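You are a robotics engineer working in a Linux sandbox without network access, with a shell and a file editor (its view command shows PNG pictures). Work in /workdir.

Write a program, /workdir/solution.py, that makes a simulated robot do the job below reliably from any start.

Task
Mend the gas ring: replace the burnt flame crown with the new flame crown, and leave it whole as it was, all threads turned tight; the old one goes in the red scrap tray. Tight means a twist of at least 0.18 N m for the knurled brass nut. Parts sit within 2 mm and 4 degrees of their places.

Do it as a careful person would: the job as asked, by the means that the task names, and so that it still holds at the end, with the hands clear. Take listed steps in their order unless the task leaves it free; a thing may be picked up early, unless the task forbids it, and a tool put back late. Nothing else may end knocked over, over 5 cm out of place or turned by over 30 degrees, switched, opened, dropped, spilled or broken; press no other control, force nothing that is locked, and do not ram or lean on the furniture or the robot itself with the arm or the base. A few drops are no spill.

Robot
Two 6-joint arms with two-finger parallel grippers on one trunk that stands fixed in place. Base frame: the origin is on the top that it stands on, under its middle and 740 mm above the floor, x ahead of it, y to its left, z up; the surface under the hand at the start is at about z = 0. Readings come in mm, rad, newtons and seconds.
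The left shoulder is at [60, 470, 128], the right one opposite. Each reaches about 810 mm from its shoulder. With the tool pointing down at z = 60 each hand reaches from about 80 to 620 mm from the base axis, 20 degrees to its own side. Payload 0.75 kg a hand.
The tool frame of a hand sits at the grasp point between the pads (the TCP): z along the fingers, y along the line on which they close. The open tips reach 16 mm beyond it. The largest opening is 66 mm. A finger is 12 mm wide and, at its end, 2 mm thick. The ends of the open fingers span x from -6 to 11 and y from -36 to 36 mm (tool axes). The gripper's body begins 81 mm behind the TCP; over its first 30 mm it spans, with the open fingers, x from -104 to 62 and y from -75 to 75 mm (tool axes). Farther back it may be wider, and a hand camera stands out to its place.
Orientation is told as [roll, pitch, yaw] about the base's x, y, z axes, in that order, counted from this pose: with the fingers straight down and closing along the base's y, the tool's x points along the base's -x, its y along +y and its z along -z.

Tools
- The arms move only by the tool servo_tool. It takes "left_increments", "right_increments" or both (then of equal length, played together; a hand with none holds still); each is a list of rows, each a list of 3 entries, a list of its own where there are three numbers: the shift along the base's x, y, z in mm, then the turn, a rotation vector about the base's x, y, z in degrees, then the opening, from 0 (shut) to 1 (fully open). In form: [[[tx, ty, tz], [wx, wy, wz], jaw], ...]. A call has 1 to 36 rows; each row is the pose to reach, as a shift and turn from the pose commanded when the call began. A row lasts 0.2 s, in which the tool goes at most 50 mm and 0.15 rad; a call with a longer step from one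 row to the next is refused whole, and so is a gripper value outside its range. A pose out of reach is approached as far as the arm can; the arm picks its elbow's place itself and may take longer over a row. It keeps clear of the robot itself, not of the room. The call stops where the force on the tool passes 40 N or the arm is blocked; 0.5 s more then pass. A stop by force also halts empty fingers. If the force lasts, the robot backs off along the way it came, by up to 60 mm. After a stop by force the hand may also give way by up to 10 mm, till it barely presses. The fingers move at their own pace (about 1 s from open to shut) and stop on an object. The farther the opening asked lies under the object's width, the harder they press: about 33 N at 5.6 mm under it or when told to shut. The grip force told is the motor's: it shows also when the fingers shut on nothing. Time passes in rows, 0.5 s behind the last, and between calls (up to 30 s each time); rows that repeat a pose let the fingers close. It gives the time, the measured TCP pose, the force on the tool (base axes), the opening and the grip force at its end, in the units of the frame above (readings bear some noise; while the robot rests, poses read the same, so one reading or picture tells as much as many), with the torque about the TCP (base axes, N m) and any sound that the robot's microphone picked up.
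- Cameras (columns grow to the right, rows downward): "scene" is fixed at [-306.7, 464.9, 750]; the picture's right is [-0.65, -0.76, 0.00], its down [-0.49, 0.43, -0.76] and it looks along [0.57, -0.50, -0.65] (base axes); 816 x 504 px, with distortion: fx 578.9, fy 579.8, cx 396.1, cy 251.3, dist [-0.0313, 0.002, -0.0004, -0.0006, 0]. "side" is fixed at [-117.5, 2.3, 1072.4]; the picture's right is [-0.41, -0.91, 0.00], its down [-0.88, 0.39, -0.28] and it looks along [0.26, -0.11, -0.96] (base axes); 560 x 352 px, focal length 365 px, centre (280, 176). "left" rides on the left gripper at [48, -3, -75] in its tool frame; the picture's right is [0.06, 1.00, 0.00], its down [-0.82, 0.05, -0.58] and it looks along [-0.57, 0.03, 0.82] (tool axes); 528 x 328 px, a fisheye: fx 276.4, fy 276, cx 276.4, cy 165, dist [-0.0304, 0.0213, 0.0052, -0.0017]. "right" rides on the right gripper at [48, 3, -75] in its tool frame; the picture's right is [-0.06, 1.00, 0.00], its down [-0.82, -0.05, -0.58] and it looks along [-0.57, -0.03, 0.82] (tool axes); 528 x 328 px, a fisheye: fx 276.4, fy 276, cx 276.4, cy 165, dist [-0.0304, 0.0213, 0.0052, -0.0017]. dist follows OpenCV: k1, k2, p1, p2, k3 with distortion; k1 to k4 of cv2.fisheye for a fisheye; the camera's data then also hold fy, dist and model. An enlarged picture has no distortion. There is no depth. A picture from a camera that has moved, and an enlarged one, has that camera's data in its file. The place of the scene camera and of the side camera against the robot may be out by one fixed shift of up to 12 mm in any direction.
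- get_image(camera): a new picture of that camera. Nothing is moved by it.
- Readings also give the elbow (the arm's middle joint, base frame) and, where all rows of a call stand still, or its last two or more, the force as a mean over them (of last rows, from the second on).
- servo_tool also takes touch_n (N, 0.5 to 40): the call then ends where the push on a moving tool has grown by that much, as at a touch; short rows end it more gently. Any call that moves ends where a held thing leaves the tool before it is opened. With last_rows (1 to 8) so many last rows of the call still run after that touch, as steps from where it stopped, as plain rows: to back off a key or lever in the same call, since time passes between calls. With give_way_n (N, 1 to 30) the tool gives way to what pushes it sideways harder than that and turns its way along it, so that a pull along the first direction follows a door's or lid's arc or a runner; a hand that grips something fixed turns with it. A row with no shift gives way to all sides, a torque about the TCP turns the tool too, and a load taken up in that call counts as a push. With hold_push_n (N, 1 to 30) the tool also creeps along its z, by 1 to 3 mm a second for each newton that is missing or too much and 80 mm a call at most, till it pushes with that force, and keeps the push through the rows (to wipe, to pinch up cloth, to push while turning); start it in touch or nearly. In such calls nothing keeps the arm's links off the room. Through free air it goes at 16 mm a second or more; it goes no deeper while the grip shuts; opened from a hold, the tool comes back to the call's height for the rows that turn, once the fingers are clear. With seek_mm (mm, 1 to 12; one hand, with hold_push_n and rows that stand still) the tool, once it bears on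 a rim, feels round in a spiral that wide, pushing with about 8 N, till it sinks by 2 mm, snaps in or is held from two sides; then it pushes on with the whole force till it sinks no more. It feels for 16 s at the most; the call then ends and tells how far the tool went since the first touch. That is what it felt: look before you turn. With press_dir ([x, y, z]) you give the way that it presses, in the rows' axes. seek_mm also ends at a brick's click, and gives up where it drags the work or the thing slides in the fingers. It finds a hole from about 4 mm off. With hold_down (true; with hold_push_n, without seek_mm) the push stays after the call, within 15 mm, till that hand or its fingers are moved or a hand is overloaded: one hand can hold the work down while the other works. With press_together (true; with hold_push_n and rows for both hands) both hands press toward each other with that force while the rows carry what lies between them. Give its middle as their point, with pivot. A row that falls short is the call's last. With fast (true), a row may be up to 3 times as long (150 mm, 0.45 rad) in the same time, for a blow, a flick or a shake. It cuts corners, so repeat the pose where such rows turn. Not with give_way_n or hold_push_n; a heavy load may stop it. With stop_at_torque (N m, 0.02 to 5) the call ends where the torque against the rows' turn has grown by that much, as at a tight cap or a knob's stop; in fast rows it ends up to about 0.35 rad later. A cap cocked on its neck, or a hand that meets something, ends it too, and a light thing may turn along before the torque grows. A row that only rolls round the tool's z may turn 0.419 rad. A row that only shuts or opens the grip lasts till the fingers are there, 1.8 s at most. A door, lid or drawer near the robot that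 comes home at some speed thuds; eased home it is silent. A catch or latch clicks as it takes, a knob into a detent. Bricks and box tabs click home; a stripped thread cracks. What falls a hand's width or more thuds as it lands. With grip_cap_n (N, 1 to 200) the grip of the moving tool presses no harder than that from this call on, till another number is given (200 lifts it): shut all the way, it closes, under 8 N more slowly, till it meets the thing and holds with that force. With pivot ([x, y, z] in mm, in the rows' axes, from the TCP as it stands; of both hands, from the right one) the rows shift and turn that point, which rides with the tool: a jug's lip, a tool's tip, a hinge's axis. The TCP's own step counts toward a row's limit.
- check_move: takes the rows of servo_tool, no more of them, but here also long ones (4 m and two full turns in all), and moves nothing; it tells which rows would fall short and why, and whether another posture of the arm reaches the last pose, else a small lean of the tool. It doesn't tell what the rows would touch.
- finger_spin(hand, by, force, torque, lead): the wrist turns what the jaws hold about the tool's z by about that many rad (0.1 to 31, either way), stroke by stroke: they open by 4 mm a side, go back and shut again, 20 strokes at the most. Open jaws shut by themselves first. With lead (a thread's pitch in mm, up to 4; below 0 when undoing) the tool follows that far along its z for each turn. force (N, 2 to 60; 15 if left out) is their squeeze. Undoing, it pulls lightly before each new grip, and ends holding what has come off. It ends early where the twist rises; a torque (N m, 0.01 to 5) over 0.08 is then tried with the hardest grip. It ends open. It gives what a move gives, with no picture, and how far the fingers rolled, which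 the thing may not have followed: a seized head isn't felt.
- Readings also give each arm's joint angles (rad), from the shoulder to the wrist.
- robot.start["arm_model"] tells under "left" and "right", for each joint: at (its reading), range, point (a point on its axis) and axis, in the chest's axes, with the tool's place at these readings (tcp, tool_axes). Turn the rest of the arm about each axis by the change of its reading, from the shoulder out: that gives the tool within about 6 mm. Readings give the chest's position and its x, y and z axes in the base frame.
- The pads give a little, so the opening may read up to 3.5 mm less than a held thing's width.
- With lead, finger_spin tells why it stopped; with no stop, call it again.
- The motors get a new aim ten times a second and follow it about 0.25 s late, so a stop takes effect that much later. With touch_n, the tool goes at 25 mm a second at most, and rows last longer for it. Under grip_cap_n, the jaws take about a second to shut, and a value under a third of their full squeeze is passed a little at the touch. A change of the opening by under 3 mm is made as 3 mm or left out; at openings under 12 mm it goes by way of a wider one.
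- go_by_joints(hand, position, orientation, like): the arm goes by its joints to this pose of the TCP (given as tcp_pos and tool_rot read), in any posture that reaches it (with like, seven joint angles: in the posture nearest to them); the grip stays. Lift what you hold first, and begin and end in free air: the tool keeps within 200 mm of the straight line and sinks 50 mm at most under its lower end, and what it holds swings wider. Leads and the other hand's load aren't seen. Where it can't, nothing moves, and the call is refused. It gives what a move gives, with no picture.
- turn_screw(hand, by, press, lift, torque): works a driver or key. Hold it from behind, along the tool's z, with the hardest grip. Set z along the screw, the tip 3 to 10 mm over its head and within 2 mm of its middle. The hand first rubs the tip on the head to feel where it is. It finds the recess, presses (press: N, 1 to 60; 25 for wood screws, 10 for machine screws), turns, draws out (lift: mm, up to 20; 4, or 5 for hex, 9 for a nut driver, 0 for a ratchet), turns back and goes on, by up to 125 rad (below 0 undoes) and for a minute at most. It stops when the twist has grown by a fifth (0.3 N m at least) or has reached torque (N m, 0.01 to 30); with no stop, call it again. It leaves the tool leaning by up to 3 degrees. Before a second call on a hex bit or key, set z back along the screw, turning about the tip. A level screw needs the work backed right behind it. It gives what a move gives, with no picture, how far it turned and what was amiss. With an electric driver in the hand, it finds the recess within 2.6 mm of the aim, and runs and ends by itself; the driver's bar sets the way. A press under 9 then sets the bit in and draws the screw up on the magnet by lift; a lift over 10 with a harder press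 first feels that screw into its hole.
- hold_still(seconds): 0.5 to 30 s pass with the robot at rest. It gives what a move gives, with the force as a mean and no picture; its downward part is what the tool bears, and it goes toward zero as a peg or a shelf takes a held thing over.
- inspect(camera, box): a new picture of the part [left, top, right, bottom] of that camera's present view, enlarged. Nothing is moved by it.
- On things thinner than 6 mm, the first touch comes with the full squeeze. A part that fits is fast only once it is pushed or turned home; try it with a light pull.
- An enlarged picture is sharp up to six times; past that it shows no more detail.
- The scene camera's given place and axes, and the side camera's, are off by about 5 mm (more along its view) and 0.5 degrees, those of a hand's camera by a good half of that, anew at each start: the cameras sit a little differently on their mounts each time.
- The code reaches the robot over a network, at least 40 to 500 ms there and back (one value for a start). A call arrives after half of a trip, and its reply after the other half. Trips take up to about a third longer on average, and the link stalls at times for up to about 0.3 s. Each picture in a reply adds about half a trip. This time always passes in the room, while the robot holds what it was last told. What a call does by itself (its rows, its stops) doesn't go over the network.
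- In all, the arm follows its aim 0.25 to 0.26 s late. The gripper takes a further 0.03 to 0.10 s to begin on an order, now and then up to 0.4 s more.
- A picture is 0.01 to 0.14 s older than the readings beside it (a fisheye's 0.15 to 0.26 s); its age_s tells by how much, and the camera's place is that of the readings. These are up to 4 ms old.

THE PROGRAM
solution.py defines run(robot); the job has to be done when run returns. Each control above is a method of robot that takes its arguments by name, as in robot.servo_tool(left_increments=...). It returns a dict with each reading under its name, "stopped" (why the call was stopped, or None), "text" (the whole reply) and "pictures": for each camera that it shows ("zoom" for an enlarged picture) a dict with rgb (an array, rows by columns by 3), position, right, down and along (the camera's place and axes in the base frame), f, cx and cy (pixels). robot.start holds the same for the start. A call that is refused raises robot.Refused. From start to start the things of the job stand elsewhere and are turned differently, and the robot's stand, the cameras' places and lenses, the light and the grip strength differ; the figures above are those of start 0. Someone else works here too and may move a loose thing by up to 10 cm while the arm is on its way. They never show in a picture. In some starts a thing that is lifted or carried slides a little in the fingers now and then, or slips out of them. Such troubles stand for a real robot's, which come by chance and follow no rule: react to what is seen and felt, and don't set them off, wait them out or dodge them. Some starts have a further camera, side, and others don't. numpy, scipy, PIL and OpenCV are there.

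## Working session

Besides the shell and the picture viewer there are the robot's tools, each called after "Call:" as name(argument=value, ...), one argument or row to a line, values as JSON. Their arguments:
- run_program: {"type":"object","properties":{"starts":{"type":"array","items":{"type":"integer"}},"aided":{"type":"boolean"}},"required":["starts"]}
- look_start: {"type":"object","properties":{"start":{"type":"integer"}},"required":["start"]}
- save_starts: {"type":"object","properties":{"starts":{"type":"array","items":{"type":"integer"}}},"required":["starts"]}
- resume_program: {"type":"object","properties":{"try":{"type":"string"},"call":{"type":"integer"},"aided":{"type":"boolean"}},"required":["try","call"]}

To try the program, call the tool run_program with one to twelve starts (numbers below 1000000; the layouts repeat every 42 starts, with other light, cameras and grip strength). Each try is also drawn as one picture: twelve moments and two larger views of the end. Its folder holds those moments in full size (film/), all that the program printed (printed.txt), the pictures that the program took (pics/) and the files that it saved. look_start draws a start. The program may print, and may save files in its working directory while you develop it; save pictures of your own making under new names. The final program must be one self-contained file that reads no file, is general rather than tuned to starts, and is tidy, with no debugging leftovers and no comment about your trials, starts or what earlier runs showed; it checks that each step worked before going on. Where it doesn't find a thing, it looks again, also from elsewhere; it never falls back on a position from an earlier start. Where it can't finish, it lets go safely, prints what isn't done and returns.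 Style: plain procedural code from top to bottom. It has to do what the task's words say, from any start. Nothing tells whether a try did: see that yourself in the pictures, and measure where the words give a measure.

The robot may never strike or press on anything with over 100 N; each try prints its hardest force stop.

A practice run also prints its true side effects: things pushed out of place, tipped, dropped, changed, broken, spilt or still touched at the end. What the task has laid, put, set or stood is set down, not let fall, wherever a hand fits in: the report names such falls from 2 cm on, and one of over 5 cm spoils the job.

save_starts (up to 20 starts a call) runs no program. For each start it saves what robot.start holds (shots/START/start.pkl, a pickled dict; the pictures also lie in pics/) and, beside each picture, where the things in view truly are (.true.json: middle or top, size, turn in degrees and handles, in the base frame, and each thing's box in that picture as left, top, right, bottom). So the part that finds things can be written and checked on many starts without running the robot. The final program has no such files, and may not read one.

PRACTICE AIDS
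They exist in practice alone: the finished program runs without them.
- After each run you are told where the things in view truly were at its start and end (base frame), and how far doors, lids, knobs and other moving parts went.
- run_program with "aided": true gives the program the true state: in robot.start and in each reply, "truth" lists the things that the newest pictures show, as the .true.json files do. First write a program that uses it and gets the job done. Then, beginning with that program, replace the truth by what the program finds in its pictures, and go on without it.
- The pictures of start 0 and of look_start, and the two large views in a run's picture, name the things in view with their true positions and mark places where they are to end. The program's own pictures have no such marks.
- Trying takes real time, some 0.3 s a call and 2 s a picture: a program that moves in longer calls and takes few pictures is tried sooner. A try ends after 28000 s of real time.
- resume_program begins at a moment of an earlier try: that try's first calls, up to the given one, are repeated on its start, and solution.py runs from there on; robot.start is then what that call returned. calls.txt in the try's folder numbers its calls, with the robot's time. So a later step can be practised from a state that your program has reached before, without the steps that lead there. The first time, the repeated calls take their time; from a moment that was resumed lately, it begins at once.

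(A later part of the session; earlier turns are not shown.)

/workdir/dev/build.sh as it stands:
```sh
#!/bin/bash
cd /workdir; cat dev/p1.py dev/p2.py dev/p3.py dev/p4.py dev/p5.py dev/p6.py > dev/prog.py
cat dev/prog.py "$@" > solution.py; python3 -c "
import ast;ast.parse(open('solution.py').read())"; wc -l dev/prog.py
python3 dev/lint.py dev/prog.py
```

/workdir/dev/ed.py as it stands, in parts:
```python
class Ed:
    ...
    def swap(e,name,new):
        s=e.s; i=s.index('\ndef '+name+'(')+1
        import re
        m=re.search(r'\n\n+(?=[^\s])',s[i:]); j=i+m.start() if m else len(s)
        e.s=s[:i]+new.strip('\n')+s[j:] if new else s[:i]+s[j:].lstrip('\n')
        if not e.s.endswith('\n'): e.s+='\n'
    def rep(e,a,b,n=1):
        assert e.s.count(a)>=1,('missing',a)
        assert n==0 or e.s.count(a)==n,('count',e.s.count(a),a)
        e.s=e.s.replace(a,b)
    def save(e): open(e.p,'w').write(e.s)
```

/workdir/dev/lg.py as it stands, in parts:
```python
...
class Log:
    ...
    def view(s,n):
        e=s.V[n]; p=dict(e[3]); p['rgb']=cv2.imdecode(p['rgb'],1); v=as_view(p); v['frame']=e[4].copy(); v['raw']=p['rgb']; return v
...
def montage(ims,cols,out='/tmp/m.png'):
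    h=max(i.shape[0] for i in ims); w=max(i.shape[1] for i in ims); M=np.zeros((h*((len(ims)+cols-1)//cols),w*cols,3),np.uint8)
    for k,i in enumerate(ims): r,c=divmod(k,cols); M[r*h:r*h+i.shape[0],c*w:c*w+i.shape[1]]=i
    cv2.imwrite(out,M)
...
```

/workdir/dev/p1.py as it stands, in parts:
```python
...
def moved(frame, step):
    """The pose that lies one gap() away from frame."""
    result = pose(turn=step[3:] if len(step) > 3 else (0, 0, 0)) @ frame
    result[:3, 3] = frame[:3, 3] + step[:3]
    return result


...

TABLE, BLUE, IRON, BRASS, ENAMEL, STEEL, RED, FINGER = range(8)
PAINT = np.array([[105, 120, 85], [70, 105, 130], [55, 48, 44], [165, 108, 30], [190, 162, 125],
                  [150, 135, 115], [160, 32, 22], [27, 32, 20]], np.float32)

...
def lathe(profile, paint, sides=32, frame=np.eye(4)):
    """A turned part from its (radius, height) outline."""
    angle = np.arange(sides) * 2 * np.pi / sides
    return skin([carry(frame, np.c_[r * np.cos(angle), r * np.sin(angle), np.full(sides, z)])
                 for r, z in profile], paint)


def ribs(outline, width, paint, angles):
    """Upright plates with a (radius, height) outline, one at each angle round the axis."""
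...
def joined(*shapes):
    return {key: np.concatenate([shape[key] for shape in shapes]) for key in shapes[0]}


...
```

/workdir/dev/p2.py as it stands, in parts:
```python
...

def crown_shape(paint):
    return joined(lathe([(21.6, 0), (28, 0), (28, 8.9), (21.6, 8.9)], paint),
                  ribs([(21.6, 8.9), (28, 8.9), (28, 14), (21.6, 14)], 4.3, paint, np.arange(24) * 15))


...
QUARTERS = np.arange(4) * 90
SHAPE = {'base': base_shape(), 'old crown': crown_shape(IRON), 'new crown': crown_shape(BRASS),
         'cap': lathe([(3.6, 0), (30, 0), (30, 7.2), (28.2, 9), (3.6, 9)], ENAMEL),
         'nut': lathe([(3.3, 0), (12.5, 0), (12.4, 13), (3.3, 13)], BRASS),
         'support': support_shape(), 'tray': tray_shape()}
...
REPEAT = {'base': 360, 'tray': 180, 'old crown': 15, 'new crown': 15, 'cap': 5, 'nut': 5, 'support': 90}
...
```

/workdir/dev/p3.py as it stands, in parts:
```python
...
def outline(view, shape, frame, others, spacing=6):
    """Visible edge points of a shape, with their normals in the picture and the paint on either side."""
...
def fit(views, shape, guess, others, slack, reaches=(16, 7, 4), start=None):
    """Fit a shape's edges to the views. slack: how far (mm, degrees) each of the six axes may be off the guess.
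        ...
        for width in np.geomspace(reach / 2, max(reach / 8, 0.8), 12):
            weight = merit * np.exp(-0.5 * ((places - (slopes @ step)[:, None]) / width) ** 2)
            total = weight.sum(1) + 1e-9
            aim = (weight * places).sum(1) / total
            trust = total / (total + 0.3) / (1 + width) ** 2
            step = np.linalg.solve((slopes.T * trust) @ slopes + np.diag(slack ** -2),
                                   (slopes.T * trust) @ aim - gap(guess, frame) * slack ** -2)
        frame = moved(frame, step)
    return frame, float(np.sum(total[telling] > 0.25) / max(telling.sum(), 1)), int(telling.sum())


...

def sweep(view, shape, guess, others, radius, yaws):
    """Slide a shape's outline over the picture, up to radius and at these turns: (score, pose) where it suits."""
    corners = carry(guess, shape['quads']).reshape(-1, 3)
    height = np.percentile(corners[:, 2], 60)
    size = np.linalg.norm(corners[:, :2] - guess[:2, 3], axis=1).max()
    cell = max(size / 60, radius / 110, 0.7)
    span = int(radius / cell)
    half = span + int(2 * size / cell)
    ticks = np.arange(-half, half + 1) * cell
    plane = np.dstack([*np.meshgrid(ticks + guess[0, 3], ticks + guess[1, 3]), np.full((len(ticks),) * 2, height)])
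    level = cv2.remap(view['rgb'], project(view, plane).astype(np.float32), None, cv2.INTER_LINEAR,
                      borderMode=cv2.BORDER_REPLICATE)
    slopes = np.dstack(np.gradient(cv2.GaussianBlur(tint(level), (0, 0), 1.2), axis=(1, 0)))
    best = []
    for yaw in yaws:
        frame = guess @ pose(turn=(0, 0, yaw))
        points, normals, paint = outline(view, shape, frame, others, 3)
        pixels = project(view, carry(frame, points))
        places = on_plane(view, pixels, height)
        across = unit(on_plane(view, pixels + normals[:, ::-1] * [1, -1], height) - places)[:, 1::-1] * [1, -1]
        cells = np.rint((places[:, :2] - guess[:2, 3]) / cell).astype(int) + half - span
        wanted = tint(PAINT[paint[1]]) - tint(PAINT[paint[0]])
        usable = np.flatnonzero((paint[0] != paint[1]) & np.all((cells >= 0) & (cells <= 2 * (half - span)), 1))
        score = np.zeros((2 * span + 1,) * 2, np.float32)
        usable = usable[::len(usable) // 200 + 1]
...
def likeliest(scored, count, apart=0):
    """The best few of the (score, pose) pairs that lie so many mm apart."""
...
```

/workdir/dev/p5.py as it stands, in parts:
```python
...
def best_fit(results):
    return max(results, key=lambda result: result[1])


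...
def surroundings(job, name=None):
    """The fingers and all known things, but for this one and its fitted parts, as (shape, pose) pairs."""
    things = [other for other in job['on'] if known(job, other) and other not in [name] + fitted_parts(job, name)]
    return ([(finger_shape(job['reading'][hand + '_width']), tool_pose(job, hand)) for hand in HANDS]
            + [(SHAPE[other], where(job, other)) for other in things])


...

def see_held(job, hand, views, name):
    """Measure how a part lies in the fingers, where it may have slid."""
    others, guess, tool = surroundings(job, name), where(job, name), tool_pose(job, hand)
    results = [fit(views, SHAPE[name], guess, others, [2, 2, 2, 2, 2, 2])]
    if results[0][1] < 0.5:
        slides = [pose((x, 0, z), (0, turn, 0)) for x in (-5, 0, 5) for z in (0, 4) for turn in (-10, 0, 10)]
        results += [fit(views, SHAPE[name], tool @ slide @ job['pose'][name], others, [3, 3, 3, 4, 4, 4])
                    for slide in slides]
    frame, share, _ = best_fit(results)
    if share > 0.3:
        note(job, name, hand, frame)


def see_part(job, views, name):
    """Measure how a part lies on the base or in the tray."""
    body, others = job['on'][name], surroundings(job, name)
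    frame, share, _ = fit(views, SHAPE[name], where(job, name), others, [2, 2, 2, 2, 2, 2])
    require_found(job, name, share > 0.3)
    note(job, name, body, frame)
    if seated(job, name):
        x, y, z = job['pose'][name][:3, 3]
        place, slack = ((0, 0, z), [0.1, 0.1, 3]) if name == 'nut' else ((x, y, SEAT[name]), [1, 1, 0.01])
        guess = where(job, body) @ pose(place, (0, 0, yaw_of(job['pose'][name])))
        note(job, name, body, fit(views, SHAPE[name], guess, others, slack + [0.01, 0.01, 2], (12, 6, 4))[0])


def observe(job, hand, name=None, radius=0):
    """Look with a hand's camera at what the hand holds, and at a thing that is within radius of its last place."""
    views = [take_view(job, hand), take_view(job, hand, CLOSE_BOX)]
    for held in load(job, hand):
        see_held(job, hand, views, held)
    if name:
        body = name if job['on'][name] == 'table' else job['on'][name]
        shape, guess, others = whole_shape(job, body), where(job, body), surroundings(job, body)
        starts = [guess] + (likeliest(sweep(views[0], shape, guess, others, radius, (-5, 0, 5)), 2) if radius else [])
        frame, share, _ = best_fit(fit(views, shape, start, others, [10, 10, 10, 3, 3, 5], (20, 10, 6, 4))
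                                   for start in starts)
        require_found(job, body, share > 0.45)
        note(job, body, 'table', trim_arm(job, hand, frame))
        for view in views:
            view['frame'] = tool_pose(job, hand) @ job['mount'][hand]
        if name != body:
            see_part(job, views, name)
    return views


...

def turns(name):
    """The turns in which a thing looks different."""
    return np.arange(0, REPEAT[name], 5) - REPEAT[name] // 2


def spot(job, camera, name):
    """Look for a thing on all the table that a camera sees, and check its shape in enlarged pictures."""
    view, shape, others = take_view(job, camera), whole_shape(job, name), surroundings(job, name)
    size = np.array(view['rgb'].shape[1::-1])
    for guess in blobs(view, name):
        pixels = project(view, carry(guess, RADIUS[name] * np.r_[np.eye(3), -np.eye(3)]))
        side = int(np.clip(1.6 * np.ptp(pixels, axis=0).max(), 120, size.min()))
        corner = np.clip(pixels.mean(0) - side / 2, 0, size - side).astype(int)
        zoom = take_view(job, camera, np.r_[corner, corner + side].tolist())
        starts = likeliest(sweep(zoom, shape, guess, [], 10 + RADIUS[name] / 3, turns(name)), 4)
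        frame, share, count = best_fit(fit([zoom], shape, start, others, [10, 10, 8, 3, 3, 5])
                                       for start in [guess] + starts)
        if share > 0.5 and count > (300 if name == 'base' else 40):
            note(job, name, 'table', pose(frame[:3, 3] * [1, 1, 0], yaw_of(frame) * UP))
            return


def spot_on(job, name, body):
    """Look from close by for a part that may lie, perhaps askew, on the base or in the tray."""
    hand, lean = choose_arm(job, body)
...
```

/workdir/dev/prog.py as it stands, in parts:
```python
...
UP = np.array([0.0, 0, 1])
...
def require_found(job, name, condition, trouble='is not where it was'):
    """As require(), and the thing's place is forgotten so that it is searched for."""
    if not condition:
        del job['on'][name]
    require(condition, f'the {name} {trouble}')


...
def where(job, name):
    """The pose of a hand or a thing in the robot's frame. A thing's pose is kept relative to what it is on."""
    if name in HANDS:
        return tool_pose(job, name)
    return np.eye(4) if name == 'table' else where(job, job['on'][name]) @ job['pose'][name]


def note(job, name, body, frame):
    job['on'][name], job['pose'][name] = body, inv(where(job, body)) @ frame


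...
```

```bash
cd /workdir; export OPENBLAS_NUM_THREADS=1; awk '$1>=289 && $1<=372' runs/022_start19/trace.txt | grep -v -E "fit new crown q 0\.[01]" | cut -c1-190 | head -100; python3 dev/lg.py 1.0 2 022_start19:322,326,330,331
```

```text
 289        fit +tray q 0.87 n 148 at [ 295.32 -396.56    0.8 ] yaw -59.9 moved [-0.55 -0.54  0.8  -0.79  0.55 -0.08]
 289        fit +tray q 0.88 n 152 at [ 295.25 -396.41    0.6 ] yaw -59.7 moved [ 0.68 -0.39  0.6  -0.3   0.62  0.07]
 289        fit +tray q 0.87 n 148 at [ 295.31 -396.54    0.79] yaw -59.8 moved [ 0.73  2.08  0.79 -0.79  0.52 -5.04]
 289        trim [-1.14 -1.76 -1.79]
 289        fit old crown q 0.32 n 364 at [ 298.75 -395.54    2.52] yaw -164.5 moved [-0.02  0.47 -1.1  -0.06 -1.5   0.08]
 289        part old crown [0.96 2.84 2.52] tilt 2.3 yaw -104.8 False ([297.0, -397.0], [4.0, 18.0], -164.0, 0)
 289  bring  new crown base
 289   park  right
 290    settle [ 296.3 -396.3  135. ] 5 calls 1 left [-0.4   0.    1.04  0.03 -0.17  0.18] F [ 0.8  0.4 -2.1]
 292    settle [ 259.8 -360.1  266. ] 5 calls 1 left [-1.1   0.2  -3.06 -0.17 -1.09  0.91] F [ 1.3 -0.9 -0.9]
 292   reach_round  left new crown 20
 293    settle [276.4 186.  135. ] 5 calls 0 left [-0.78 -0.52 -0.5  -0.08  0.28 -0.27] F [0.6 1.1 0.8]
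 293    observe  left new crown 110
 295       fit +new crown q 0.08 n 218 at [276.81 175.49  -0.67] yaw 7.1 moved [-1.8  -7.63 -0.67 -4.97 -2.29  6.26]
 295       fit +new crown q 0.85 n 244 at [276.46 167.84   1.18] yaw -0.7 moved [-1.14 -0.28  1.18 -1.69 -1.77  3.55]
 295       fit +new crown q 0.86 n 246 at [276.45 167.86   1.21] yaw -0.7 moved [-0.15  0.74  1.21 -1.6  -1.83 -1.44]
 295       trim [-0.83 -0.45  2.38]
 296    settle [270.1 174.6 135. ] 5 calls 0 left [-0.18  0.48  0.43 -0.13 -0.18 -0.08] F [ 0.5 -0.2  2.3]
 297    settle [270.1 174.6  45.6] 2 calls 1 left [ 0.62 -0.92 -1.42  0.28  0.23 -0.01] F [-0.3 -0.2  2.5]
 297    observe  left new crown
 299       fit +new crown q 0.76 n 492 at [272.4  171.86   1.53] yaw -0.6 moved [0.2  0.21 1.53 0.49 0.01 0.1 ]
 299       trim [-2.39 -0.72  1.98]
 301    settle [270.3 174.4  33.6] 1 calls 2 left [-0.07 -0.6   1.15  0.08 -0.06  0.34] F [ 1.1 -0.6  1.4]
 303    settle [270.3 174.4  19.6] 0.7 calls 1 left [-0.37  0.   -1.25  0.14  0.25  0.14] F [ 0.7 -0.1  1.7]
 303    observe  left new crown
 305       fit +new crown q 0.74 n 532 at [272.61 171.56  -0.24] yaw -0.6 moved [ 0.2   0.08 -0.24 -0.12 -0.02 -0.02]
 305       trim [-2.14 -0.67  2.09]
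 306    settle [270.5 174.5  19.6] 0.7 calls 1 left [ 0.42 -0.47  0.9  -0.32 -0.11 -0.58] F [-1.1  2.1  4.9]
 307      TRUE new crown ([272.0, 175.0], [0.0, 14.0], 150.0, 0)
 307   jaw 0 -> 54.7 32.4 shift [-3.1  -2.5   0.2  -0.15  0.02 -0.55]
 307   lift  left new crown
 308       TRUE new crown ([271.0, 177.0], [0.0, 14.0], 150.0, 0)
 309       TRUE new crown ([270.0, 180.0], [0.0, 14.0], 149.0, 0)
 310       TRUE new crown ([270.0, 177.0], [3.0, 17.0], 149.0, 1)
 311       TRUE new crown ([271.0, 177.0], [7.0, 22.0], 149.0, 1)
 312       TRUE new crown ([274.0, 175.0], [1.0, 16.0], 142.0, 1)
 313       TRUE new crown ([270.0, 175.0], [5.0, 19.0], 142.0, 0)
 314       TRUE new crown ([271.0, 174.0], [9.0, 24.0], 142.0, 0)
 315       TRUE new crown ([274.0, 172.0], [105.0, 121.0], 142.0, 1)
 315    settle [267.  172.5 135. ] 4 calls 1 left [-2.1   3.2  -1.86 -0.05 -0.03 -0.23] F [ 1.2  0.  -4. ]
 315   put_on  left new crown
 316       TRUE new crown ([335.0, -59.0], [103.0, 119.0], 129.0, 2)
 316    settle [326.5 -61.7 135. ] 5 calls 0 left [-3.33 -0.27  1.14  0.8   0.35 -0.13] F [-3.7  6.6 -3.4]
 316    observe  left base 110
 318       fit new crown q 0.23 n 490 at [331.82 -61.99 106.87] yaw -15.3 moved [-2.11 -1.2  -2.68  0.89  5.15 -1.5 ]
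 318       fit new crown q 0.21 n 494 at [332.05 -61.35 107.71] yaw -15.4 moved [-0.61 -3.64 -1.39 -6.46  0.88 -1.39]
 318       fit +base q 0.19 n 505 at [325.82 -65.97  61.21] yaw -119.8 moved [-5.89 -2.14 -8.79 -4.91 -7.51 -0.83]
 318       fit +base q 0.79 n 454 at [328.86 -72.09  69.71] yaw -120.6 moved [ 2.68 -2.72 -0.29  0.16  0.06 -1.7 ]
 318       fit +base q 0.79 n 455 at [328.86 -72.09  69.71] yaw -120.6 moved [ 2.69 -2.72 -0.29  0.16  0.07 -6.71]
 318       trim [-1.88 -0.69  1.92]
 319       TRUE new crown ([328.0, -66.0], [103.0, 118.0], 127.0, 1)
 319    settle [323.8 -70.  135. ] 5 calls 0 left [-0.05 -1.06  0.48  0.19 -0.28 -0.09] F [-3.7  7.5 -3.1]
 319    observe  left base 0
 321       fit new crown q 0.23 n 496 at [325.59 -69.04 107.75] yaw -16.7 moved [-2.09 -0.89 -2.43  1.61  4.56 -1.18]
 321       fit new crown q 0.20 n 490 at [325.6  -67.33 109.86] yaw -16.9 moved [-0.91 -2.3   0.09 -4.81  0.23 -1.28]
 321       fit +base q 0.81 n 479 at [329.14 -72.51  70.11] yaw -120.7 moved [ 0.21 -0.24  0.11 -0.05  0.07 -0.04]
 321       trim [-1.99 -0.61  1.94]
 322       TRUE new crown ([330.0, -70.0], [60.0, 76.0], 127.0, 1)
 323       TRUE new crown ([329.0, -68.0], [54.0, 68.0], 127.0, 1)
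 324       TRUE new crown ([329.0, -68.0], [53.0, 68.0], 127.0, 1)
 325       TRUE new crown ([328.0, -67.0], [54.0, 68.0], 126.0, 1)
 326       TRUE new crown ([328.0, -67.0], [53.0, 68.0], 126.0, 1)
 327       TRUE new crown ([328.0, -66.0], [53.0, 68.0], 126.0, 1)
 328       TRUE new crown ([328.0, -67.0], [53.0, 69.0], 126.0, 1)
 329       TRUE new crown ([328.0, -68.0], [55.0, 71.0], 126.0, 1)
 329    settle [324.  -70.1  86.9] 1.5 calls 8 left [ 0.24  0.07 -0.15  0.28  0.61  0.51] F [ 4.3 -7.9 -1. ]
 329    observe  left base
 330        TRUE new crown ([328.0, -68.0], [56.0, 71.0], 126.0, 1)
 331       fit new crown q 0.24 n 487 at [325.92 -69.85  60.74] yaw -17.3 moved [-2.15 -0.32 -2.    2.24  4.4  -1.19]
 331       fit +base q 0.70 n 607 at [329.43 -71.99  70.04] yaw -120.6 moved [ 0.2   0.47  0.04 -0.13 -0.01  0.09]
 331       trim [-2.02 -0.55  2.06]
 332       TRUE new crown ([329.0, -68.0], [53.0, 69.0], 127.0, 2)
 333       TRUE new crown ([329.0, -68.0], [53.0, 68.0], 127.0, 1)
 334       TRUE new crown ([327.0, -67.0], [54.0, 68.0], 127.0, 1)
 335       TRUE new crown ([328.0, -68.0], [54.0, 68.0], 127.0, 1)
 336       TRUE new crown ([328.0, -68.0], [53.0, 68.0], 127.0, 1)
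 337       TRUE new crown ([328.0, -69.0], [50.0, 69.0], 127.0, 5)
 339       TRUE new crown ([328.0, -68.0], [49.0, 69.0], 127.0, 6)
 339   TROUBLE the hand met something
 339  back_off 
 340      TRUE new crown ([329.0, -56.0], [63.0, 86.0], 128.0, 7)
 341      TRUE new crown ([329.0, -56.0], [63.0, 87.0], 128.0, 7)
 341   jaw 76.0 -> 66.0 0.2 shift [0. 0. 0. 0. 0. 0.]
 342      TRUE new crown ([330.0, -56.0], [64.0, 87.0], 128.0, 7)
 343      TRUE new crown ([330.0, -56.0], [64.0, 88.0], 128.0, 7)
 343   jaw 66 -> 66.0 0.0 shift [0. 0. 0. 0. 0. 0.]
 343  bring  new crown base
 343   put_on  left new crown
 344       TRUE new crown ([331.0, -57.0], [104.0, 127.0], 128.0, 7)
 344    settle [325.4 -60.1 135. ] 5 calls 1 left [-0.4   1.7  -0.78  0.11  0.04 -0.  ] F [-2.5  3.8 -2.7]
 345       TRUE new crown ([335.0, -67.0], [98.0, 124.0], 128.0, 11)
 346       TRUE new crown ([328.0, -67.0], [99.0, 122.0], 129.0, 9)
 346    settle [324.2 -69.6 135. ] 5 calls 1 left [ 1.04  0.47  4.22 -0.41 -1.72 -0.61] F [ 2.9 -5.9 -1.3]
 346    observe  left base 110
 348       fit new crown q 0.23 n 513 at [325.81 -71.46 106.55] yaw -15.9 moved [-0.28 -3.64 -3.6  -4.93 -0.53 -0.84]
 348       fit new crown q 0.35 n 519 at [326.23 -74.06 103.73] yaw -15.9 moved [-1.42 -1.99 -3.56 -0.95  3.06 -1.44]
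 348       fit new crown q 0.33 n 513 at [326.14 -73.76 104.09] yaw -16.0 moved [-0.32 -4.7  -2.27 -9.29 -0.11 -0.96]
 348       fit +base q 0.89 n 515 at [329.33 -72.37  69.65] yaw -120.5 moved [-0.09 -0.43 -0.35 -0.04 -0.08  0.04]
 348       fit +base q 0.89 n 515 at [329.33 -72.37  69.65] yaw -120.5 moved [-0.09 -0.43 -0.35 -0.04 -0.08  0.04]
 348       fit +base q 0.88 n 514 at [329.37 -72.38  69.66] yaw -120.6 moved [ 2.71 -0.43 -0.34 -0.03 -0.04 -4.98]Traceback (most recent call last):
  File "/workdir/dev/lg.py", line 40, in <module>
    ims+=[g.draw(int(n),float(sys.argv[1])) for n in ns.split(',')]
          ~~~~~~^^^^^^^^^^^^^^^^^^^^^^^^^^^
  File "/workdir/dev/lg.py", line 18, in draw
    v=s.view(n); im=cv2.resize(np.clip(255*(v['raw']/255.)**0.7,0,255).astype(np.uint8)[...,::-1],None,fx=scale,fy=scale,interpolation=cv2.INTER_CUBIC).copy()
  File "/workdir/dev/lg.py", line 9, in view
    e=s.V[n]; p=dict(e[3]); p['rgb']=cv2.imdecode(p['rgb'],1); v=as_view(p); v['frame']=e[4].copy(); v['raw']=p['rgb']; return v
      ~~~^^^
KeyError: 322
```

```bash
cd /workdir; export OPENBLAS_NUM_THREADS=1; cat dev/steps.py | head -30; python3 dev/steps.py 022_start19 left 305 316 2>&1 | cut -c1-200; python3 dev/lg.py 1.0 2 022_start19:305,318,331,348
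```

```text
import sys,pickle; sys.path.insert(0,'dev')
from prog import *
np.set_printoptions(precision=1,suppress=True,linewidth=220,formatter={'float':lambda x:'%5.1f'%x})
L=pickle.load(open(sys.argv[1]+'/log.pkl','rb')); h=sys.argv[2]; a,b=int(sys.argv[3]),int(sys.argv[4])
M=L[0][2]['arm_model'][h] if 'arm_model' in L[0][2] else None
def T(r):
    f=pose(r[h+'_tcp_pos']); f[:3,:3]=Rotation.from_euler('xyz',r[h+'_tool_rot']).as_matrix(); return f
def jac(r):
    F=pose((0,0,128)); cols=[]
    for j in (0,1,3,4,5,6):
        ax=np.array(M['axis'][j]); p=np.array(M['point'][j]); w=F[:3,:3]@ax
        cols.append(np.r_[np.radians(np.cross(w,r[h+'_tcp_pos']-carry(F,p))),w])
        F=F@pose(p,ax*np.degrees(r[h+'_joint angles'][j]-M['at'][j]))@pose(-p)
    return np.transpose(cols)
last=L[0][2]
for e in L:
    if e[0]=='call' and h+'_tcp_pos' in e[4]:
        r=e[4]
        if a<=e[1]<=b:
            rows=e[3].get(h+'_increments'); c=np.r_[rows[-1][0],rows[-1][1]] if rows else np.zeros(6); m=gap(T(last),T(r)); J=jac(r)
            if len(sys.argv)>5: print(e[1],'%.1f'%(r['time_s']-last['time_s']),'cmd',10*np.linalg.solve(J,c),'mov',10*np.linalg.solve(J,m))
            else: print(e[1],'%.1f'%(r['time_s']-last['time_s']),len(rows or []),'cmd',c,'mov',m,'F',np.array(r[h+'_wrist_force']),r[h+'_width'])
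        last=r
Traceback (most recent call last):
  File "/workdir/dev/steps.py", line 4, in <module>
    L=pickle.load(open(sys.argv[1]+'/log.pkl','rb')); h=sys.argv[2]; a,b=int(sys.argv[3]),int(sys.argv[4])
                  ~~~~^^^^^^^^^^^^^^^^^^^^^^^^^^^^^
FileNotFoundError: [Errno 2] No such file or directory: '022_start19/log.pkl'
```

View /tmp/m.png

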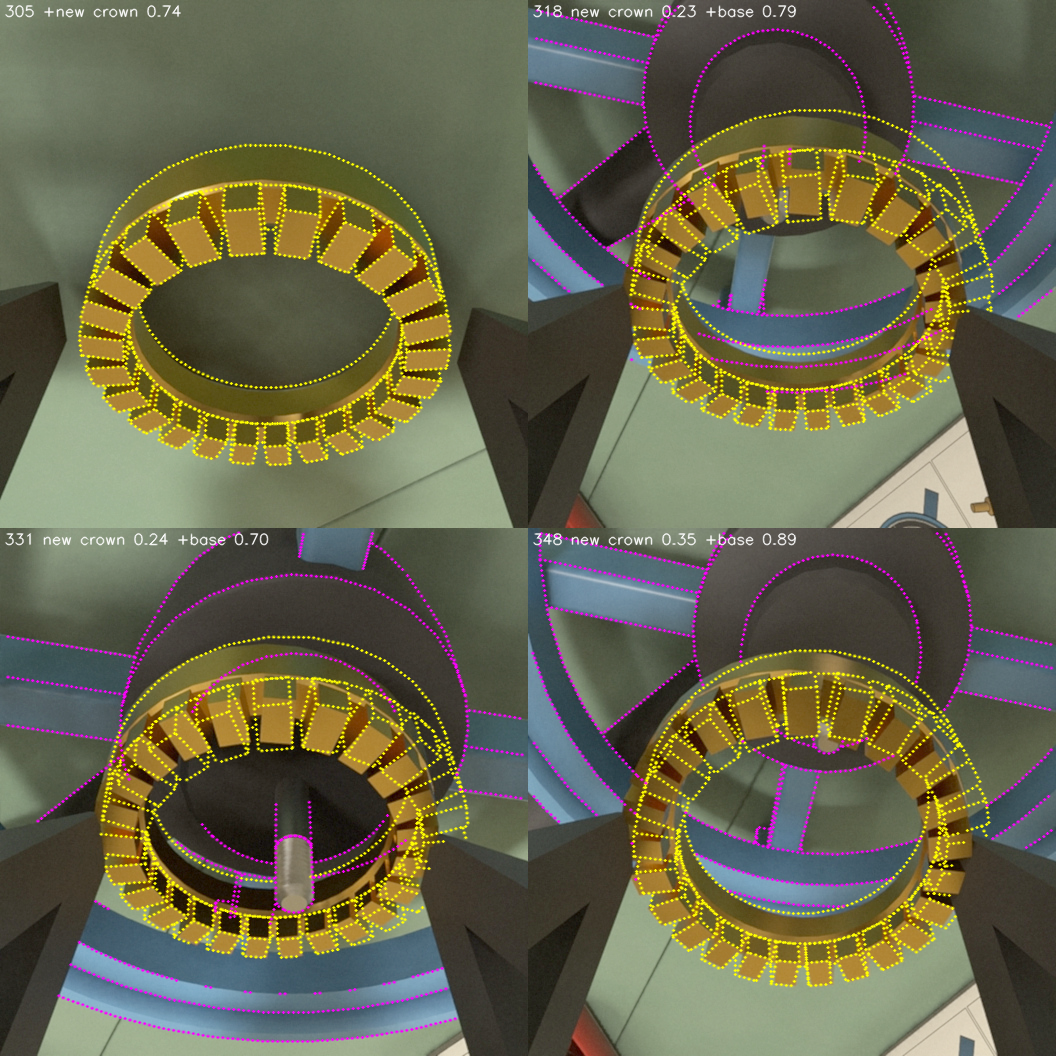

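```bash
cd /workdir; export OPENBLAS_NUM_THREADS=1; awk '$1>=770 && $1<=815' runs/022_start19/trace.txt | grep -v -E "fit \+base|trim|settle|jaw" | cut -c1-170 | head -70; ls runs/022_start19 | head -20; cat runs/022_start19/printed.txt
```

```text
 770    observe  right support
 772       fit +support q 0.91 n 461 at [ 119.3  -130.96   -0.27] yaw -119.0 moved [ 0.16  0.09 -0.27  0.12 -0.09 -0.09]
 773   lift  right support
 774       TRUE support ([120.0, -134.0], [0.0, 39.0], -119.0, 0)
 775       TRUE support ([120.0, -134.0], [2.0, 42.0], -119.0, 0)
 776       TRUE support ([121.0, -132.0], [8.0, 47.0], -119.0, 0)
 777       TRUE support ([121.0, -131.0], [13.0, 52.0], -119.0, 1)
 778       TRUE support ([121.0, -131.0], [17.0, 56.0], -119.0, 0)
 779       TRUE support ([122.0, -128.0], [0.0, 38.0], -119.0, 0)
 779    STOPPED servo_tool stopped in row 3 (right hand): the held thing left the tool; the commanded pose is now the measured one
 779   TROUBLE the support slipped out of the fingers
 779  back_off 
 785  bring  support base
 785   spot_on  support base
 786    observe  right base 60
 788      fit support q 0.05 n 307 at [ 310.93 -123.03   54.56] yaw -139.0 moved [ 2.23 -3.4  -1.44 -5.26  1.03 -0.32]
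 788      fit support q 0.04 n 529 at [340.68 -77.52  49.09] yaw -81.4 moved [-1.77 -0.38 -6.91 -2.68  3.8  -2.89]
 788      fit support q 0.04 n 245 at [ 254.37 -111.44   64.05] yaw -132.8 moved [0.67 4.45 2.05 3.64 5.56 0.67]
 788      fit support q 0.03 n 383 at [ 295.58 -109.63   63.07] yaw -114.1 moved [-4.37  0.    1.07 -6.68 -1.77 -0.33]
 788      fit support q 0.00 n 0 at [ 251.2  -175.88   45.  ] yaw -133.6 moved [0. 0. 0. 0. 0. 0.]
 788      fit support q 0.20 n 188 at [ 279.57 -142.32   42.64] yaw -117.3 moved [ 3.37  1.06 -2.36  2.37 -0.53  1.27]
 788      fit support q 0.00 n 20 at [ 260.66 -159.86    0.47] yaw -124.1 moved [ 0.71 -0.23  0.47  1.51  0.8  -0.55]
 788      fit support q 0.00 n 0 at [ 247.45 -175.88    0.  ] yaw -123.6 moved [0. 0. 0. 0. 0. 0.]
 788   park  right
 790   spot  side support
 792      fit +support q 0.04 n 290 at [  88.16 -454.35    1.15] yaw 0.4 moved [ 7.16  4.65  1.15  1.15 -1.98  0.37]
 792      fit +support q 0.06 n 289 at [  87.61 -478.64    2.08] yaw 13.7 moved [-2.14 -0.89  2.08 -0.54 -0.34 -6.26]
 792      fit +support q 0.06 n 264 at [  88.68 -478.58    0.15] yaw -19.7 moved [ 0.18 -0.83  0.15 -1.11  1.24  0.32]
 792      fit +support q 0.04 n 289 at [  89.64 -477.35    0.02] yaw 11.1 moved [-0.11  0.4   0.02 -0.89 -0.18  1.08]
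 792      fit +support q 0.06 n 266 at [  88.64 -478.27   -0.65] yaw -18.8 moved [ 0.14  0.73 -0.65 -1.63 -0.07 -3.82]
 793      fit +support q 0.03 n 286 at [ 91.18 442.48   3.62] yaw -0.8 moved [ 4.18  4.48  3.62 -0.4  -0.76 -0.81]
 793      fit +support q 0.07 n 224 at [ 92.23 465.32   0.18] yaw 12.9 moved [ 0.23 -0.18  0.18 -1.57 -1.66 -2.12]
 793      fit +support q 0.05 n 231 at [ 91.98 464.55   0.14] yaw 9.9 moved [-0.02 -0.95  0.14 -0.36 -2.19 -0.1 ]
 793      fit +support q 0.06 n 223 at [ 92.44 466.01   0.88] yaw 15.9 moved [-0.81  1.76  0.88 -1.8   0.6  -4.13]
 793      fit +support q 0.05 n 230 at [ 93.04 468.26   1.47] yaw -21.5 moved [-0.21  4.01  1.47 -0.06  2.81 -1.48]
 794      fit +support q 0.02 n 214 at [ 496.13 -489.7    -3.08] yaw 7.7 moved [-4.87  5.3  -3.08 -0.79  0.57  7.74]
 794      fit +support q 0.06 n 223 at [ 470.18 -463.67    0.86] yaw -22.4 moved [ 0.43  1.33  0.86 -0.44  0.23  2.55]
 794      fit +support q 0.03 n 211 at [ 488.9  -483.79    0.48] yaw 10.2 moved [-2.1  -2.54  0.48  1.75  1.24  5.15]
 794      fit +support q 0.06 n 225 at [ 520.31 -470.52   -1.82] yaw 5.8 moved [-0.69  3.23 -1.82  1.69  0.26 -4.17]
 794      fit +support q 0.05 n 231 at [ 499.59 -470.8     0.51] yaw -15.7 moved [-3.91  0.45  0.51  0.43 -0.79 -0.69]
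 795      fit +support q 0.10 n 145 at [ 350.98 -456.16   -5.65] yaw -3.2 moved [-9.02  2.84 -5.65 -0.31  0.73 -3.24]
 795      fit +support q 0.12 n 160 at [ 347.44 -451.74   -2.58] yaw -31.0 moved [ 1.19 -0.24 -2.58 -1.51  1.89 -0.95]
 795      fit +support q 0.14 n 153 at [ 337.78 -448.13   -2.73] yaw 13.6 moved [-0.97  0.87 -2.73 -1.91 -1.73  3.61]
 795      fit +support q 0.17 n 150 at [ 340.96 -445.55    0.41] yaw 27.5 moved [ -4.04 -14.05   0.41  -3.98   1.93   2.61]
 795      fit +support q 0.14 n 148 at [ 337.36 -448.36   -3.64] yaw 13.1 moved [-0.14 -5.61 -3.64 -1.85 -0.49 -1.88]
 795   spot  scene support
 797      fit +support q 0.03 n 287 at [133.21 432.17   1.2 ] yaw -5.0 moved [-1.79 -2.83  1.2   1.28 -1.76 -5.02]
 797      fit +support q 0.05 n 279 at [129.83 430.72  -0.15] yaw 21.7 moved [ 4.83  0.72 -0.15 -1.25  2.46 -3.32]
 797      fit +support q 0.06 n 283 at [158.83 416.12  -1.38] yaw -14.5 moved [ 0.08  1.12 -1.38 -0.74 -0.76  0.47]
 797      fit +support q 0.04 n 280 at [158.8  417.42  -1.41] yaw 33.7 moved [ 0.05  1.17 -1.41 -1.64 -1.69 -6.27]
 797      fit +support q 0.05 n 287 at [123.32 427.69   0.32] yaw 29.4 moved [-0.43  0.19  0.32 -1.9   2.37 -0.61]
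 798      fit +support q 0.01 n 200 at [  85.73 -486.11   -6.36] yaw 2.5 moved [-4.27  2.89 -6.36 -0.81  0.29  2.55]
 798      fit +support q 0.08 n 204 at [ 108.15 -526.27    4.69] yaw 39.1 moved [ 3.15 -3.52  4.69  2.39  3.43 -0.92]
 798      fit +support q 0.06 n 202 at [ 109.31 -528.41    4.14] yaw 30.1 moved [ 1.81 -5.66  4.14  1.72  4.72  0.03]
 798      fit +support q 0.11 n 221 at [ 103.8  -520.07    4.34] yaw 38.0 moved [-2.45 -6.07  4.34 -3.2   4.04  3.02]
 798      fit +support q 0.10 n 211 at [ 101.34 -518.16    3.85] yaw 29.7 moved [ 1.34 -4.16  3.85 -4.87  2.35 -0.16]
 799      fit +support q 0.02 n 236 at [357.55 275.18   0.35] yaw -1.4 moved [-2.45 -3.82  0.35  0.55 -0.46 -1.36]
 799      fit +support q 0.07 n 279 at [367.7  307.72   3.49] yaw -29.4 moved [ 5.2  -2.53  3.49 -0.82 -2.13  0.56]
 799      fit +support q 0.04 n 237 at [386.08 308.42  -0.22] yaw -6.7 moved [ 2.33 -0.58 -0.22 -0.66  1.3  -1.73]
 799      fit +support q 0.05 n 237 at [332.76 242.63   0.33] yaw 37.6 moved [-2.24 -2.62  0.33  0.79 -0.04 -2.42]
 799      fit +support q 0.06 n 258 at [382.75 298.19  -1.86] yaw -29.3 moved [ 1.5  -2.06 -1.86 -0.06  1.45  0.74]
 800      fit +support q 0.08 n 243 at [ 45.27 -24.06  -4.62] yaw 7.6 moved [-5.73 -0.06 -4.62 -0.37  2.95  7.56]
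 800      fit +support q 0.08 n 228 at [ 57.03 -21.29   0.24] yaw 23.1 moved [1.03 2.71 0.24 1.45 0.26 3.15]
 800      fit +support q 0.09 n 232 at [ 56.81 -20.23   0.23] yaw 23.7 moved [-1.69  0.02  0.23  0.94  1.3  -1.33]
 800      fit +support q 0.08 n 233 at [ 43.42 -20.98   0.41] yaw 8.7 moved [-1.33 -0.73  0.41  1.02  1.21 -1.28]
 800      fit +support q 0.09 n 226 at [ 21.26 -53.69  -0.36] yaw -29.0 moved [ 2.76 -2.19 -0.36  0.85  2.5   0.97]
 801   spot  left support
 803      fit +support q 0.05 n 21 at [315.57  83.4    1.93] yaw -0.1 moved [ 3.57 -3.6   1.93  0.27  0.24 -0.1 ]
 803      fit +support q 0.00 n 0 at [335.75  53.25   0.  ] yaw 15.0 moved [0. 0. 0. 0. 0. 0.]
 803      fit +support q 0.05 n 22 at [317.02  74.36  -0.27] yaw 0.0 moved [-4.98 -7.64 -0.27  0.13  1.14  0.03]
calls.txt
film
film.png
log.pkl
pics
printed.txt
solution.py
trace.txt
Bringing the new crown to the base: the hand met something.
Bringing the support to the base: the support slipped out of the fingers.
calls 899 cpu 78
```

```bash
cd /workdir; export OPENBLAS_NUM_THREADS=1; for s in 1 2 8 14 20; do echo == $s; grep -A22 -m1 "spot_on" runs/022_start$s/trace.txt | grep "fit old" | sort -k6 -r | head -2 | cut -c1-150; done; grep "fit old crown" runs/022_start20/trace.txt | head -8 | cut -c1-150;  grep "fit old crown" runs/022_start8/trace.txt | head -6 | cut -c1-150
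```

```text
== 1
 321      fit old crown q 1.00 n 4 at [273.15 -89.15   0.05] yaw -104.8 moved [ 0.45  0.39  0.05  0.16 -0.59 -0.03]
 324       fit old crown q 1.00 n 13 at [273.32 -89.33   0.1 ] yaw -105.1 moved [ 0.56  0.37  0.05  0.01 -0.26  0.11]
== 2
 354      fit old crown q 0.81 n 62 at [259.2  -36.29  47.34] yaw -112.2 moved [-0.21  1.74  2.34  5.92 -4.6  -1.23]
 354      fit old crown q 0.81 n 121 at [259.   -38.41  52.93] yaw -98.4 moved [-0.41 -0.37  0.93  3.48 -1.36  2.62]
== 8
 338       fit old crown q 0.82 n 131 at [183.38 -37.07  50.48] yaw -51.0 moved [ 0.68 -1.42  2.46  0.81  2.11  1.36]
 335      fit old crown q 0.63 n 49 at [182.75 -35.63  48.02] yaw -52.3 moved [-1.16 -2.3   2.02  2.16 -6.72  2.16]
== 14
 340      fit old crown q 0.91 n 139 at [257.82  17.73  53.46] yaw -73.4 moved [-0.5   1.18  1.46 -4.22 -2.18 -0.45]
 340      fit old crown q 0.90 n 139 at [257.68  17.72  53.63] yaw -62.3 moved [-0.65  1.17  8.63 -4.31 -1.95  0.6 ]
== 20
 328      fit old crown q 0.94 n 164 at [235.56  55.81  54.24] yaw -71.3 moved [-1.01  1.16  2.24 -3.83 -0.95 -0.3 ]
 328      fit old crown q 0.93 n 155 at [235.6   55.96  54.07] yaw -86.2 moved [-0.97  0.29  9.07 -2.97 -1.3  -5.19]
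 254       fit old crown q 0.84 n 126 at [232.38  50.57  45.81] yaw -66.3 moved [ 0.33  0.06 -0.19 -0.37  0.07  1.05]
 254       fit old crown q 0.78 n 130 at [232.37  50.57  46.  ] yaw -66.3 moved [-0.01  0.   -0.   -0.    0.    0.02]
 259       fit old crown q 0.78 n 168 at [232.67  50.91  45.56] yaw -66.5 moved [ 0.17  0.22 -0.44 -0.06 -0.13  0.01]
 259       fit old crown q 0.78 n 156 at [232.55  50.68  46.  ] yaw -66.4 moved [-0.12 -0.23 -0.   -0.    0.    0.03]
 285       fit old crown q 0.77 n 191 at [232.9   50.85  45.77] yaw -66.5 moved [ 0.12  0.11 -0.23 -0.09 -0.13  0.01]
 285       fit old crown q 0.70 n 188 at [232.82  50.73  46.  ] yaw -66.5 moved [-0.08 -0.12 -0.   -0.   -0.    0.04]
 298       fit old crown q 0.52 n 483 at [ 323.19 -346.9   120.53] yaw -106.7 moved [ 0.22  0.32 -0.21 -0.06 -0.07  0.05]
 302       fit old crown q 0.36 n 485 at [ 322.39 -345.22   45.78] yaw -105.1 moved [ 0.06  0.04 -0.06  0.06 -0.04  0.02]
 273       fit old crown q 0.77 n 96 at [184.84 -33.49  45.44] yaw -47.1 moved [ 0.18  0.06 -0.56 -0.03 -0.15  0.12]
 273       fit old crown q 0.79 n 95 at [184.77 -33.64  46.  ] yaw -47.1 moved [-0.07 -0.15 -0.   -0.    0.   -0.  ]
 277       fit old crown q 0.80 n 171 at [184.48 -32.68  45.89] yaw -47.2 moved [ 0.09 -0.12 -0.11 -0.5  -0.14 -0.02]
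 277       fit old crown q 0.72 n 172 at [184.45 -32.64  46.  ] yaw -47.2 moved [-0.03  0.04 -0.   -0.    0.    0.04]
 289       fit old crown q 0.75 n 222 at [184.58 -32.24  45.85] yaw -47.3 moved [ 0.09 -0.01 -0.15 -0.27 -0.21  0.01]
 289       fit old crown q 0.73 n 227 at [184.53 -32.25  46.  ] yaw -47.2 moved [-0.05 -0.02 -0.   -0.   -0.    0.05]
```

```bash
cd /workdir; export OPENBLAS_NUM_THREADS=1; python3 - <<'E'
import sys; sys.path.insert(0,'dev')
from lg import *
ims=[]
for r,n in (('022_start20',254),('022_start20',328),('022_start8',273),('022_start14',340)):
    g=Log('runs/'+r); ims.append(g.view(n)['raw'][...,::-1].copy())
montage(ims,2)
E
```

```text
(no output)
```

View /tmp/m.png

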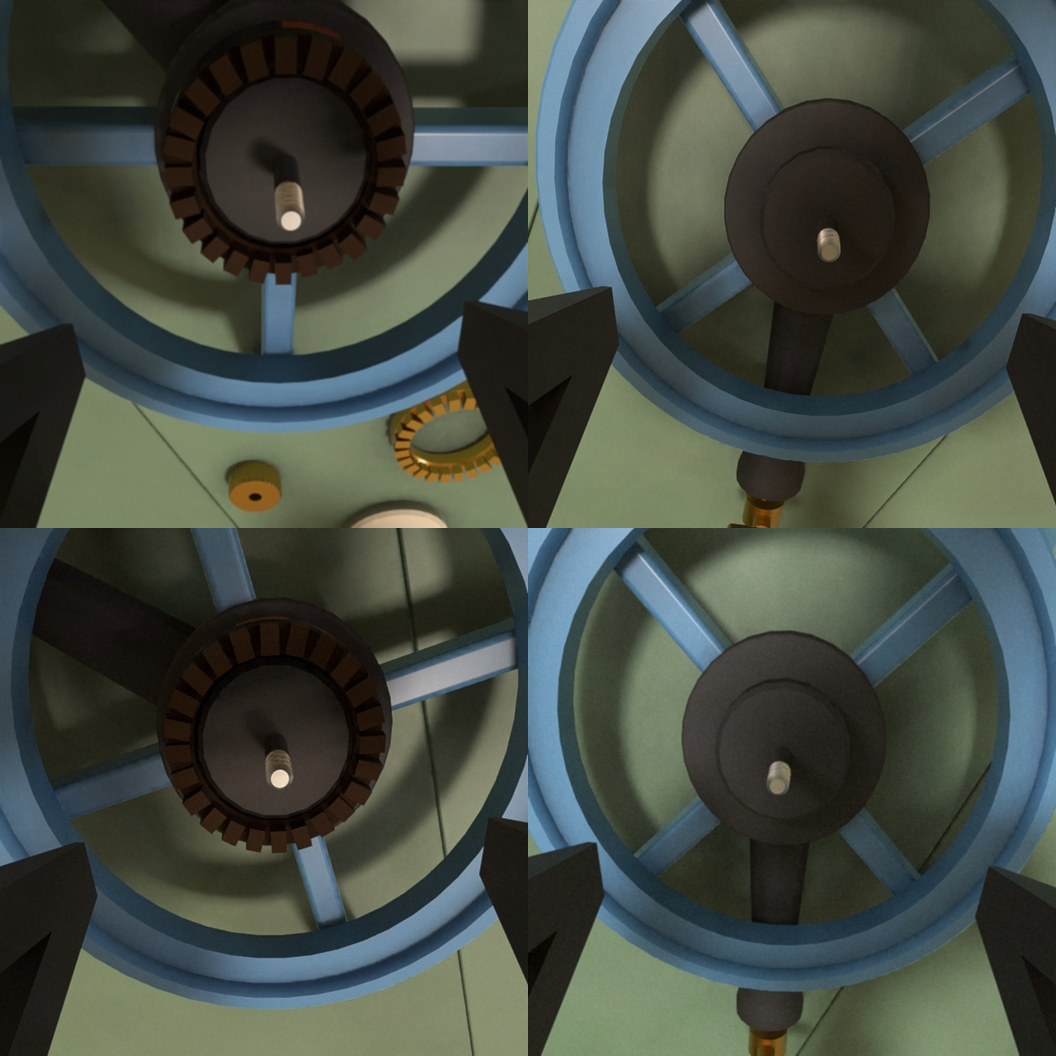

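```bash
cd /workdir; export OPENBLAS_NUM_THREADS=1; cat dev/ed.py; python3 - <<'E'
import sys; sys.path.insert(0,'dev')
from ed import Ed
e=Ed('dev/p1.py')
e.rep('''TABLE, BLUE, IRON, BRASS, ENAMEL, STEEL, RED, FINGER = range(8)''','''TABLE, BLUE, IRON, BRASS, ENAMEL, STEEL, RED, FINGER, RUST = range(9)''')
e.rep('''[160, 32, 22], [27, 32, 20]]''','''[180, 70, 60], [27, 32, 20], [90, 60, 38]]''')
e.save()
e=Ed('dev/p2.py')
e.swap('crown_shape','''def crown_shape(paint, tooth_paint):
    shape = joined(lathe([(21.6, 0), (28, 0), (28, 8.9), (21.6, 8.9)], paint),
                   ribs([(21.6, 8.9), (28, 8.9), (28, 14), (21.6, 14)], 4.3, paint, np.arange(24) * 15))
    shape['paint'][shape['quads'][..., 2].min(1) > 13] = tooth_paint
    return shape
''')
e.rep("crown_shape(IRON), 'new crown': crown_shape(BRASS),","crown_shape(IRON, RUST), 'new crown': crown_shape(BRASS, BRASS),")
e.save()
e=Ed('dev/p3.py')
e.rep("def sweep(view, shape, guess, others, radius, yaws):","def sweep(view, shape, guess, radius, yaws):")
e.rep("outline(view, shape, frame, others, 3)","outline(view, shape, frame, [], 3)")
e.rep("max(telling.sum(), 1))","max(telling.sum(), 60))")
e.save()
e=Ed('dev/p5.py')
e.swap('see_held','''def turns(name):
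    """The turns in which a thing looks different."""
    return np.arange(0, REPEAT[name], 5) - REPEAT[name] // 10 * 5


def locate(job, views, name, places, radius):
    """The best fit of a part that lies, perhaps askew, within radius of one of these places."""
    others = surroundings(job, name)
    starts = [start for place in places
              for start in likeliest(sweep(views[0], SHAPE[name], place, radius, turns(name)), 2)]
    return best_fit(fit(views, SHAPE[name], start, others, [5, 5, 5, 8, 8, 5], (16, 10, 6, 4))
                    for start in places[:1] + starts)


def follow(job, views, name, rises):
    """Measure a part near its last place, also so many mm higher or lower. Tells whether it was seen."""
    guess = where(job, name)
    result = fit(views, SHAPE[name], guess, surroundings(job, name), [2, 2, 2, 2, 2, 2])
    if result[1] < 0.55:
        result = best_fit([result, locate(job, views, name, [moved(guess, rise * UP) for rise in rises], 12)])
    if result[1] > 0.3:
        note(job, name, job['on'][name], result[0])
    return result[1] > 0.3
''')
e.rep('''    frame, share, _ = fit(views, SHAPE[name], where(job, name), others, [2, 2, 2, 2, 2, 2])
    require_found(job, name, share > 0.3)
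    note(job, name, body, frame)
''','''    require_found(job, name, follow(job, views, name, (0, -3, 3)))
''')
e.rep("see_held(job, hand, views, held)","follow(job, views, held, (0, -4, -8, -12))")
e.rep("sweep(views[0], shape, guess, others, radius,","sweep(views[0], shape, guess, radius,")
e.rep("sweep(zoom, shape, guess, [], ","sweep(zoom, shape, guess, ")
e.rep('''def turns(name):
    """The turns in which a thing looks different."""
    return np.arange(0, REPEAT[name], 5) - REPEAT[name] // 2


''','')
e.save()
E
dev/build.sh dev/debug.py
cat > dev/tobs.py <<'E'
# replay every logged observe() with the present code
import sys,time,collections,copy; sys.path.insert(0,'/workdir/dev')
from lg import *
out=collections.defaultdict(list); rec=[]
_fit=prog.fit
def fit2(views,shape,*a,**k):
    r=_fit(views,shape,*a,**k); w=[n for n,s in SHAPE.items() if s is shape]; rec.append((w[0] if w else '+',r)); return r
prog.fit=fit2
_trim=prog.trim_arm
def trim2(*a): rec.append(('trim',None)); return _trim(*a)
prog.trim_arm=trim2
only=[a for a in sys.argv[1:] if not a.startswith('runs')]
for run in [a for a in sys.argv[1:] if a.startswith('runs')]:
    g=Log(run); step=''
    for e in g.L:
        if e[0]!='enter': continue
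        if e[2]=='bring': step=' '.join(e[3][1:])
        if e[2]=='spot_on' and 'old' in step: break
        if e[2]!='observe' or (only and not any(o in step for o in only)): continue
        n=e[1]+1
        if n+1 not in g.V: continue
        job=copy.deepcopy(g.job(n)); job.setdefault('last',{}); vs=[g.view(n),g.view(n+1)]; prog.take_view=lambda *a: vs.pop(0)
        a=e[3][1:]; rec.clear(); t=time.time()
        try: prog.observe(job,*a[:2],*[int(x) for x in a[2:]])
        except RuntimeError as x: print(run,n,x)
        ph='a'; fits={}
        for w,r in rec:
            if w=='trim': ph='b'
            else: fits.setdefault((ph,w),[]).append(r[1:])
        for (ph,w),v in fits.items():
            out[(step,'body' if w=='+' else 'held' if ph=='a' else 'part',w if w!='+' else a[1])].append(max(v)+(run[-2:].strip('t'),n+1,len(v)))
for k,v in out.items():
    v=sorted(v); print('%-15s %-4s %-9s'%k,len(v),'wide',sum(x[4]>3 for x in v),' '.join('%.2f/%d(%s:%d)'%x[:4] for x in v[:3]),'med %.2f'%v[len(v)//2][0])
E
time python3 dev/tobs.py runs/022_* crown
```

```text
class Ed:
    def __init__(s,p): s.p=p; s.s=open(p).read()
    def swap(e,name,new):
        s=e.s; i=s.index('\ndef '+name+'(')+1
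        import re
        m=re.search(r'\n\n+(?=[^\s])',s[i:]); j=i+m.start() if m else len(s)
        e.s=s[:i]+new.strip('\n')+s[j:] if new else s[:i]+s[j:].lstrip('\n')
        if not e.s.endswith('\n'): e.s+='\n'
    def rep(e,a,b,n=1):
        assert e.s.count(a)>=1,('missing',a)
        assert n==0 or e.s.count(a)==n,('count',e.s.count(a),a)
        e.s=e.s.replace(a,b)
    def save(e): open(e.p,'w').write(e.s)
1041 dev/prog.py
unused: ['run'] long lines: []
runs/022_start1 310 the old crown is not where it was
runs/022_start14 327 the old crown is not where it was
runs/022_start19 288 the old crown is not where it was
runs/022_start2 343 the old crown is not where it was
runs/022_start20 317 the old crown is not where it was
runs/022_start8 324 the old crown is not where it was
old crown tray  body old crown 24 wide 0 0.59/1333(20:254) 0.59/1452(1:268) 0.63/1415(20:285) med 0.72
old crown tray  part old crown 24 wide 8 0.21/880(14:328) 0.21/904(20:318) 0.25/974(8:325) med 0.59
old crown tray  held old crown 12 wide 12 0.32/984(20:302) 0.35/1139(8:312) 0.36/1051(14:311) med 0.41
old crown tray  body tray      12 wide 0 0.52/149(14:311) 0.70/126(1:297) 0.70/80(8:312) med 0.91
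new crown base  body new crown 4 wide 0 0.74/494(19:299) 0.76/532(19:305) 0.84/1171(19:402) med 0.84
new crown base  held new crown 8 wide 5 0.70/513(19:372) 0.72/491(19:331) 0.73/512(19:357) med 0.75
new crown base  body base      8 wide 0 0.79/696(19:396) 0.80/605(19:331) 0.85/627(19:372) med 0.89
new crown base  part new crown 1 wide 0 0.83/390(19:402) med 0.83
real	1m6.905s
user	1m5.472s
sys	0m1.432s
```

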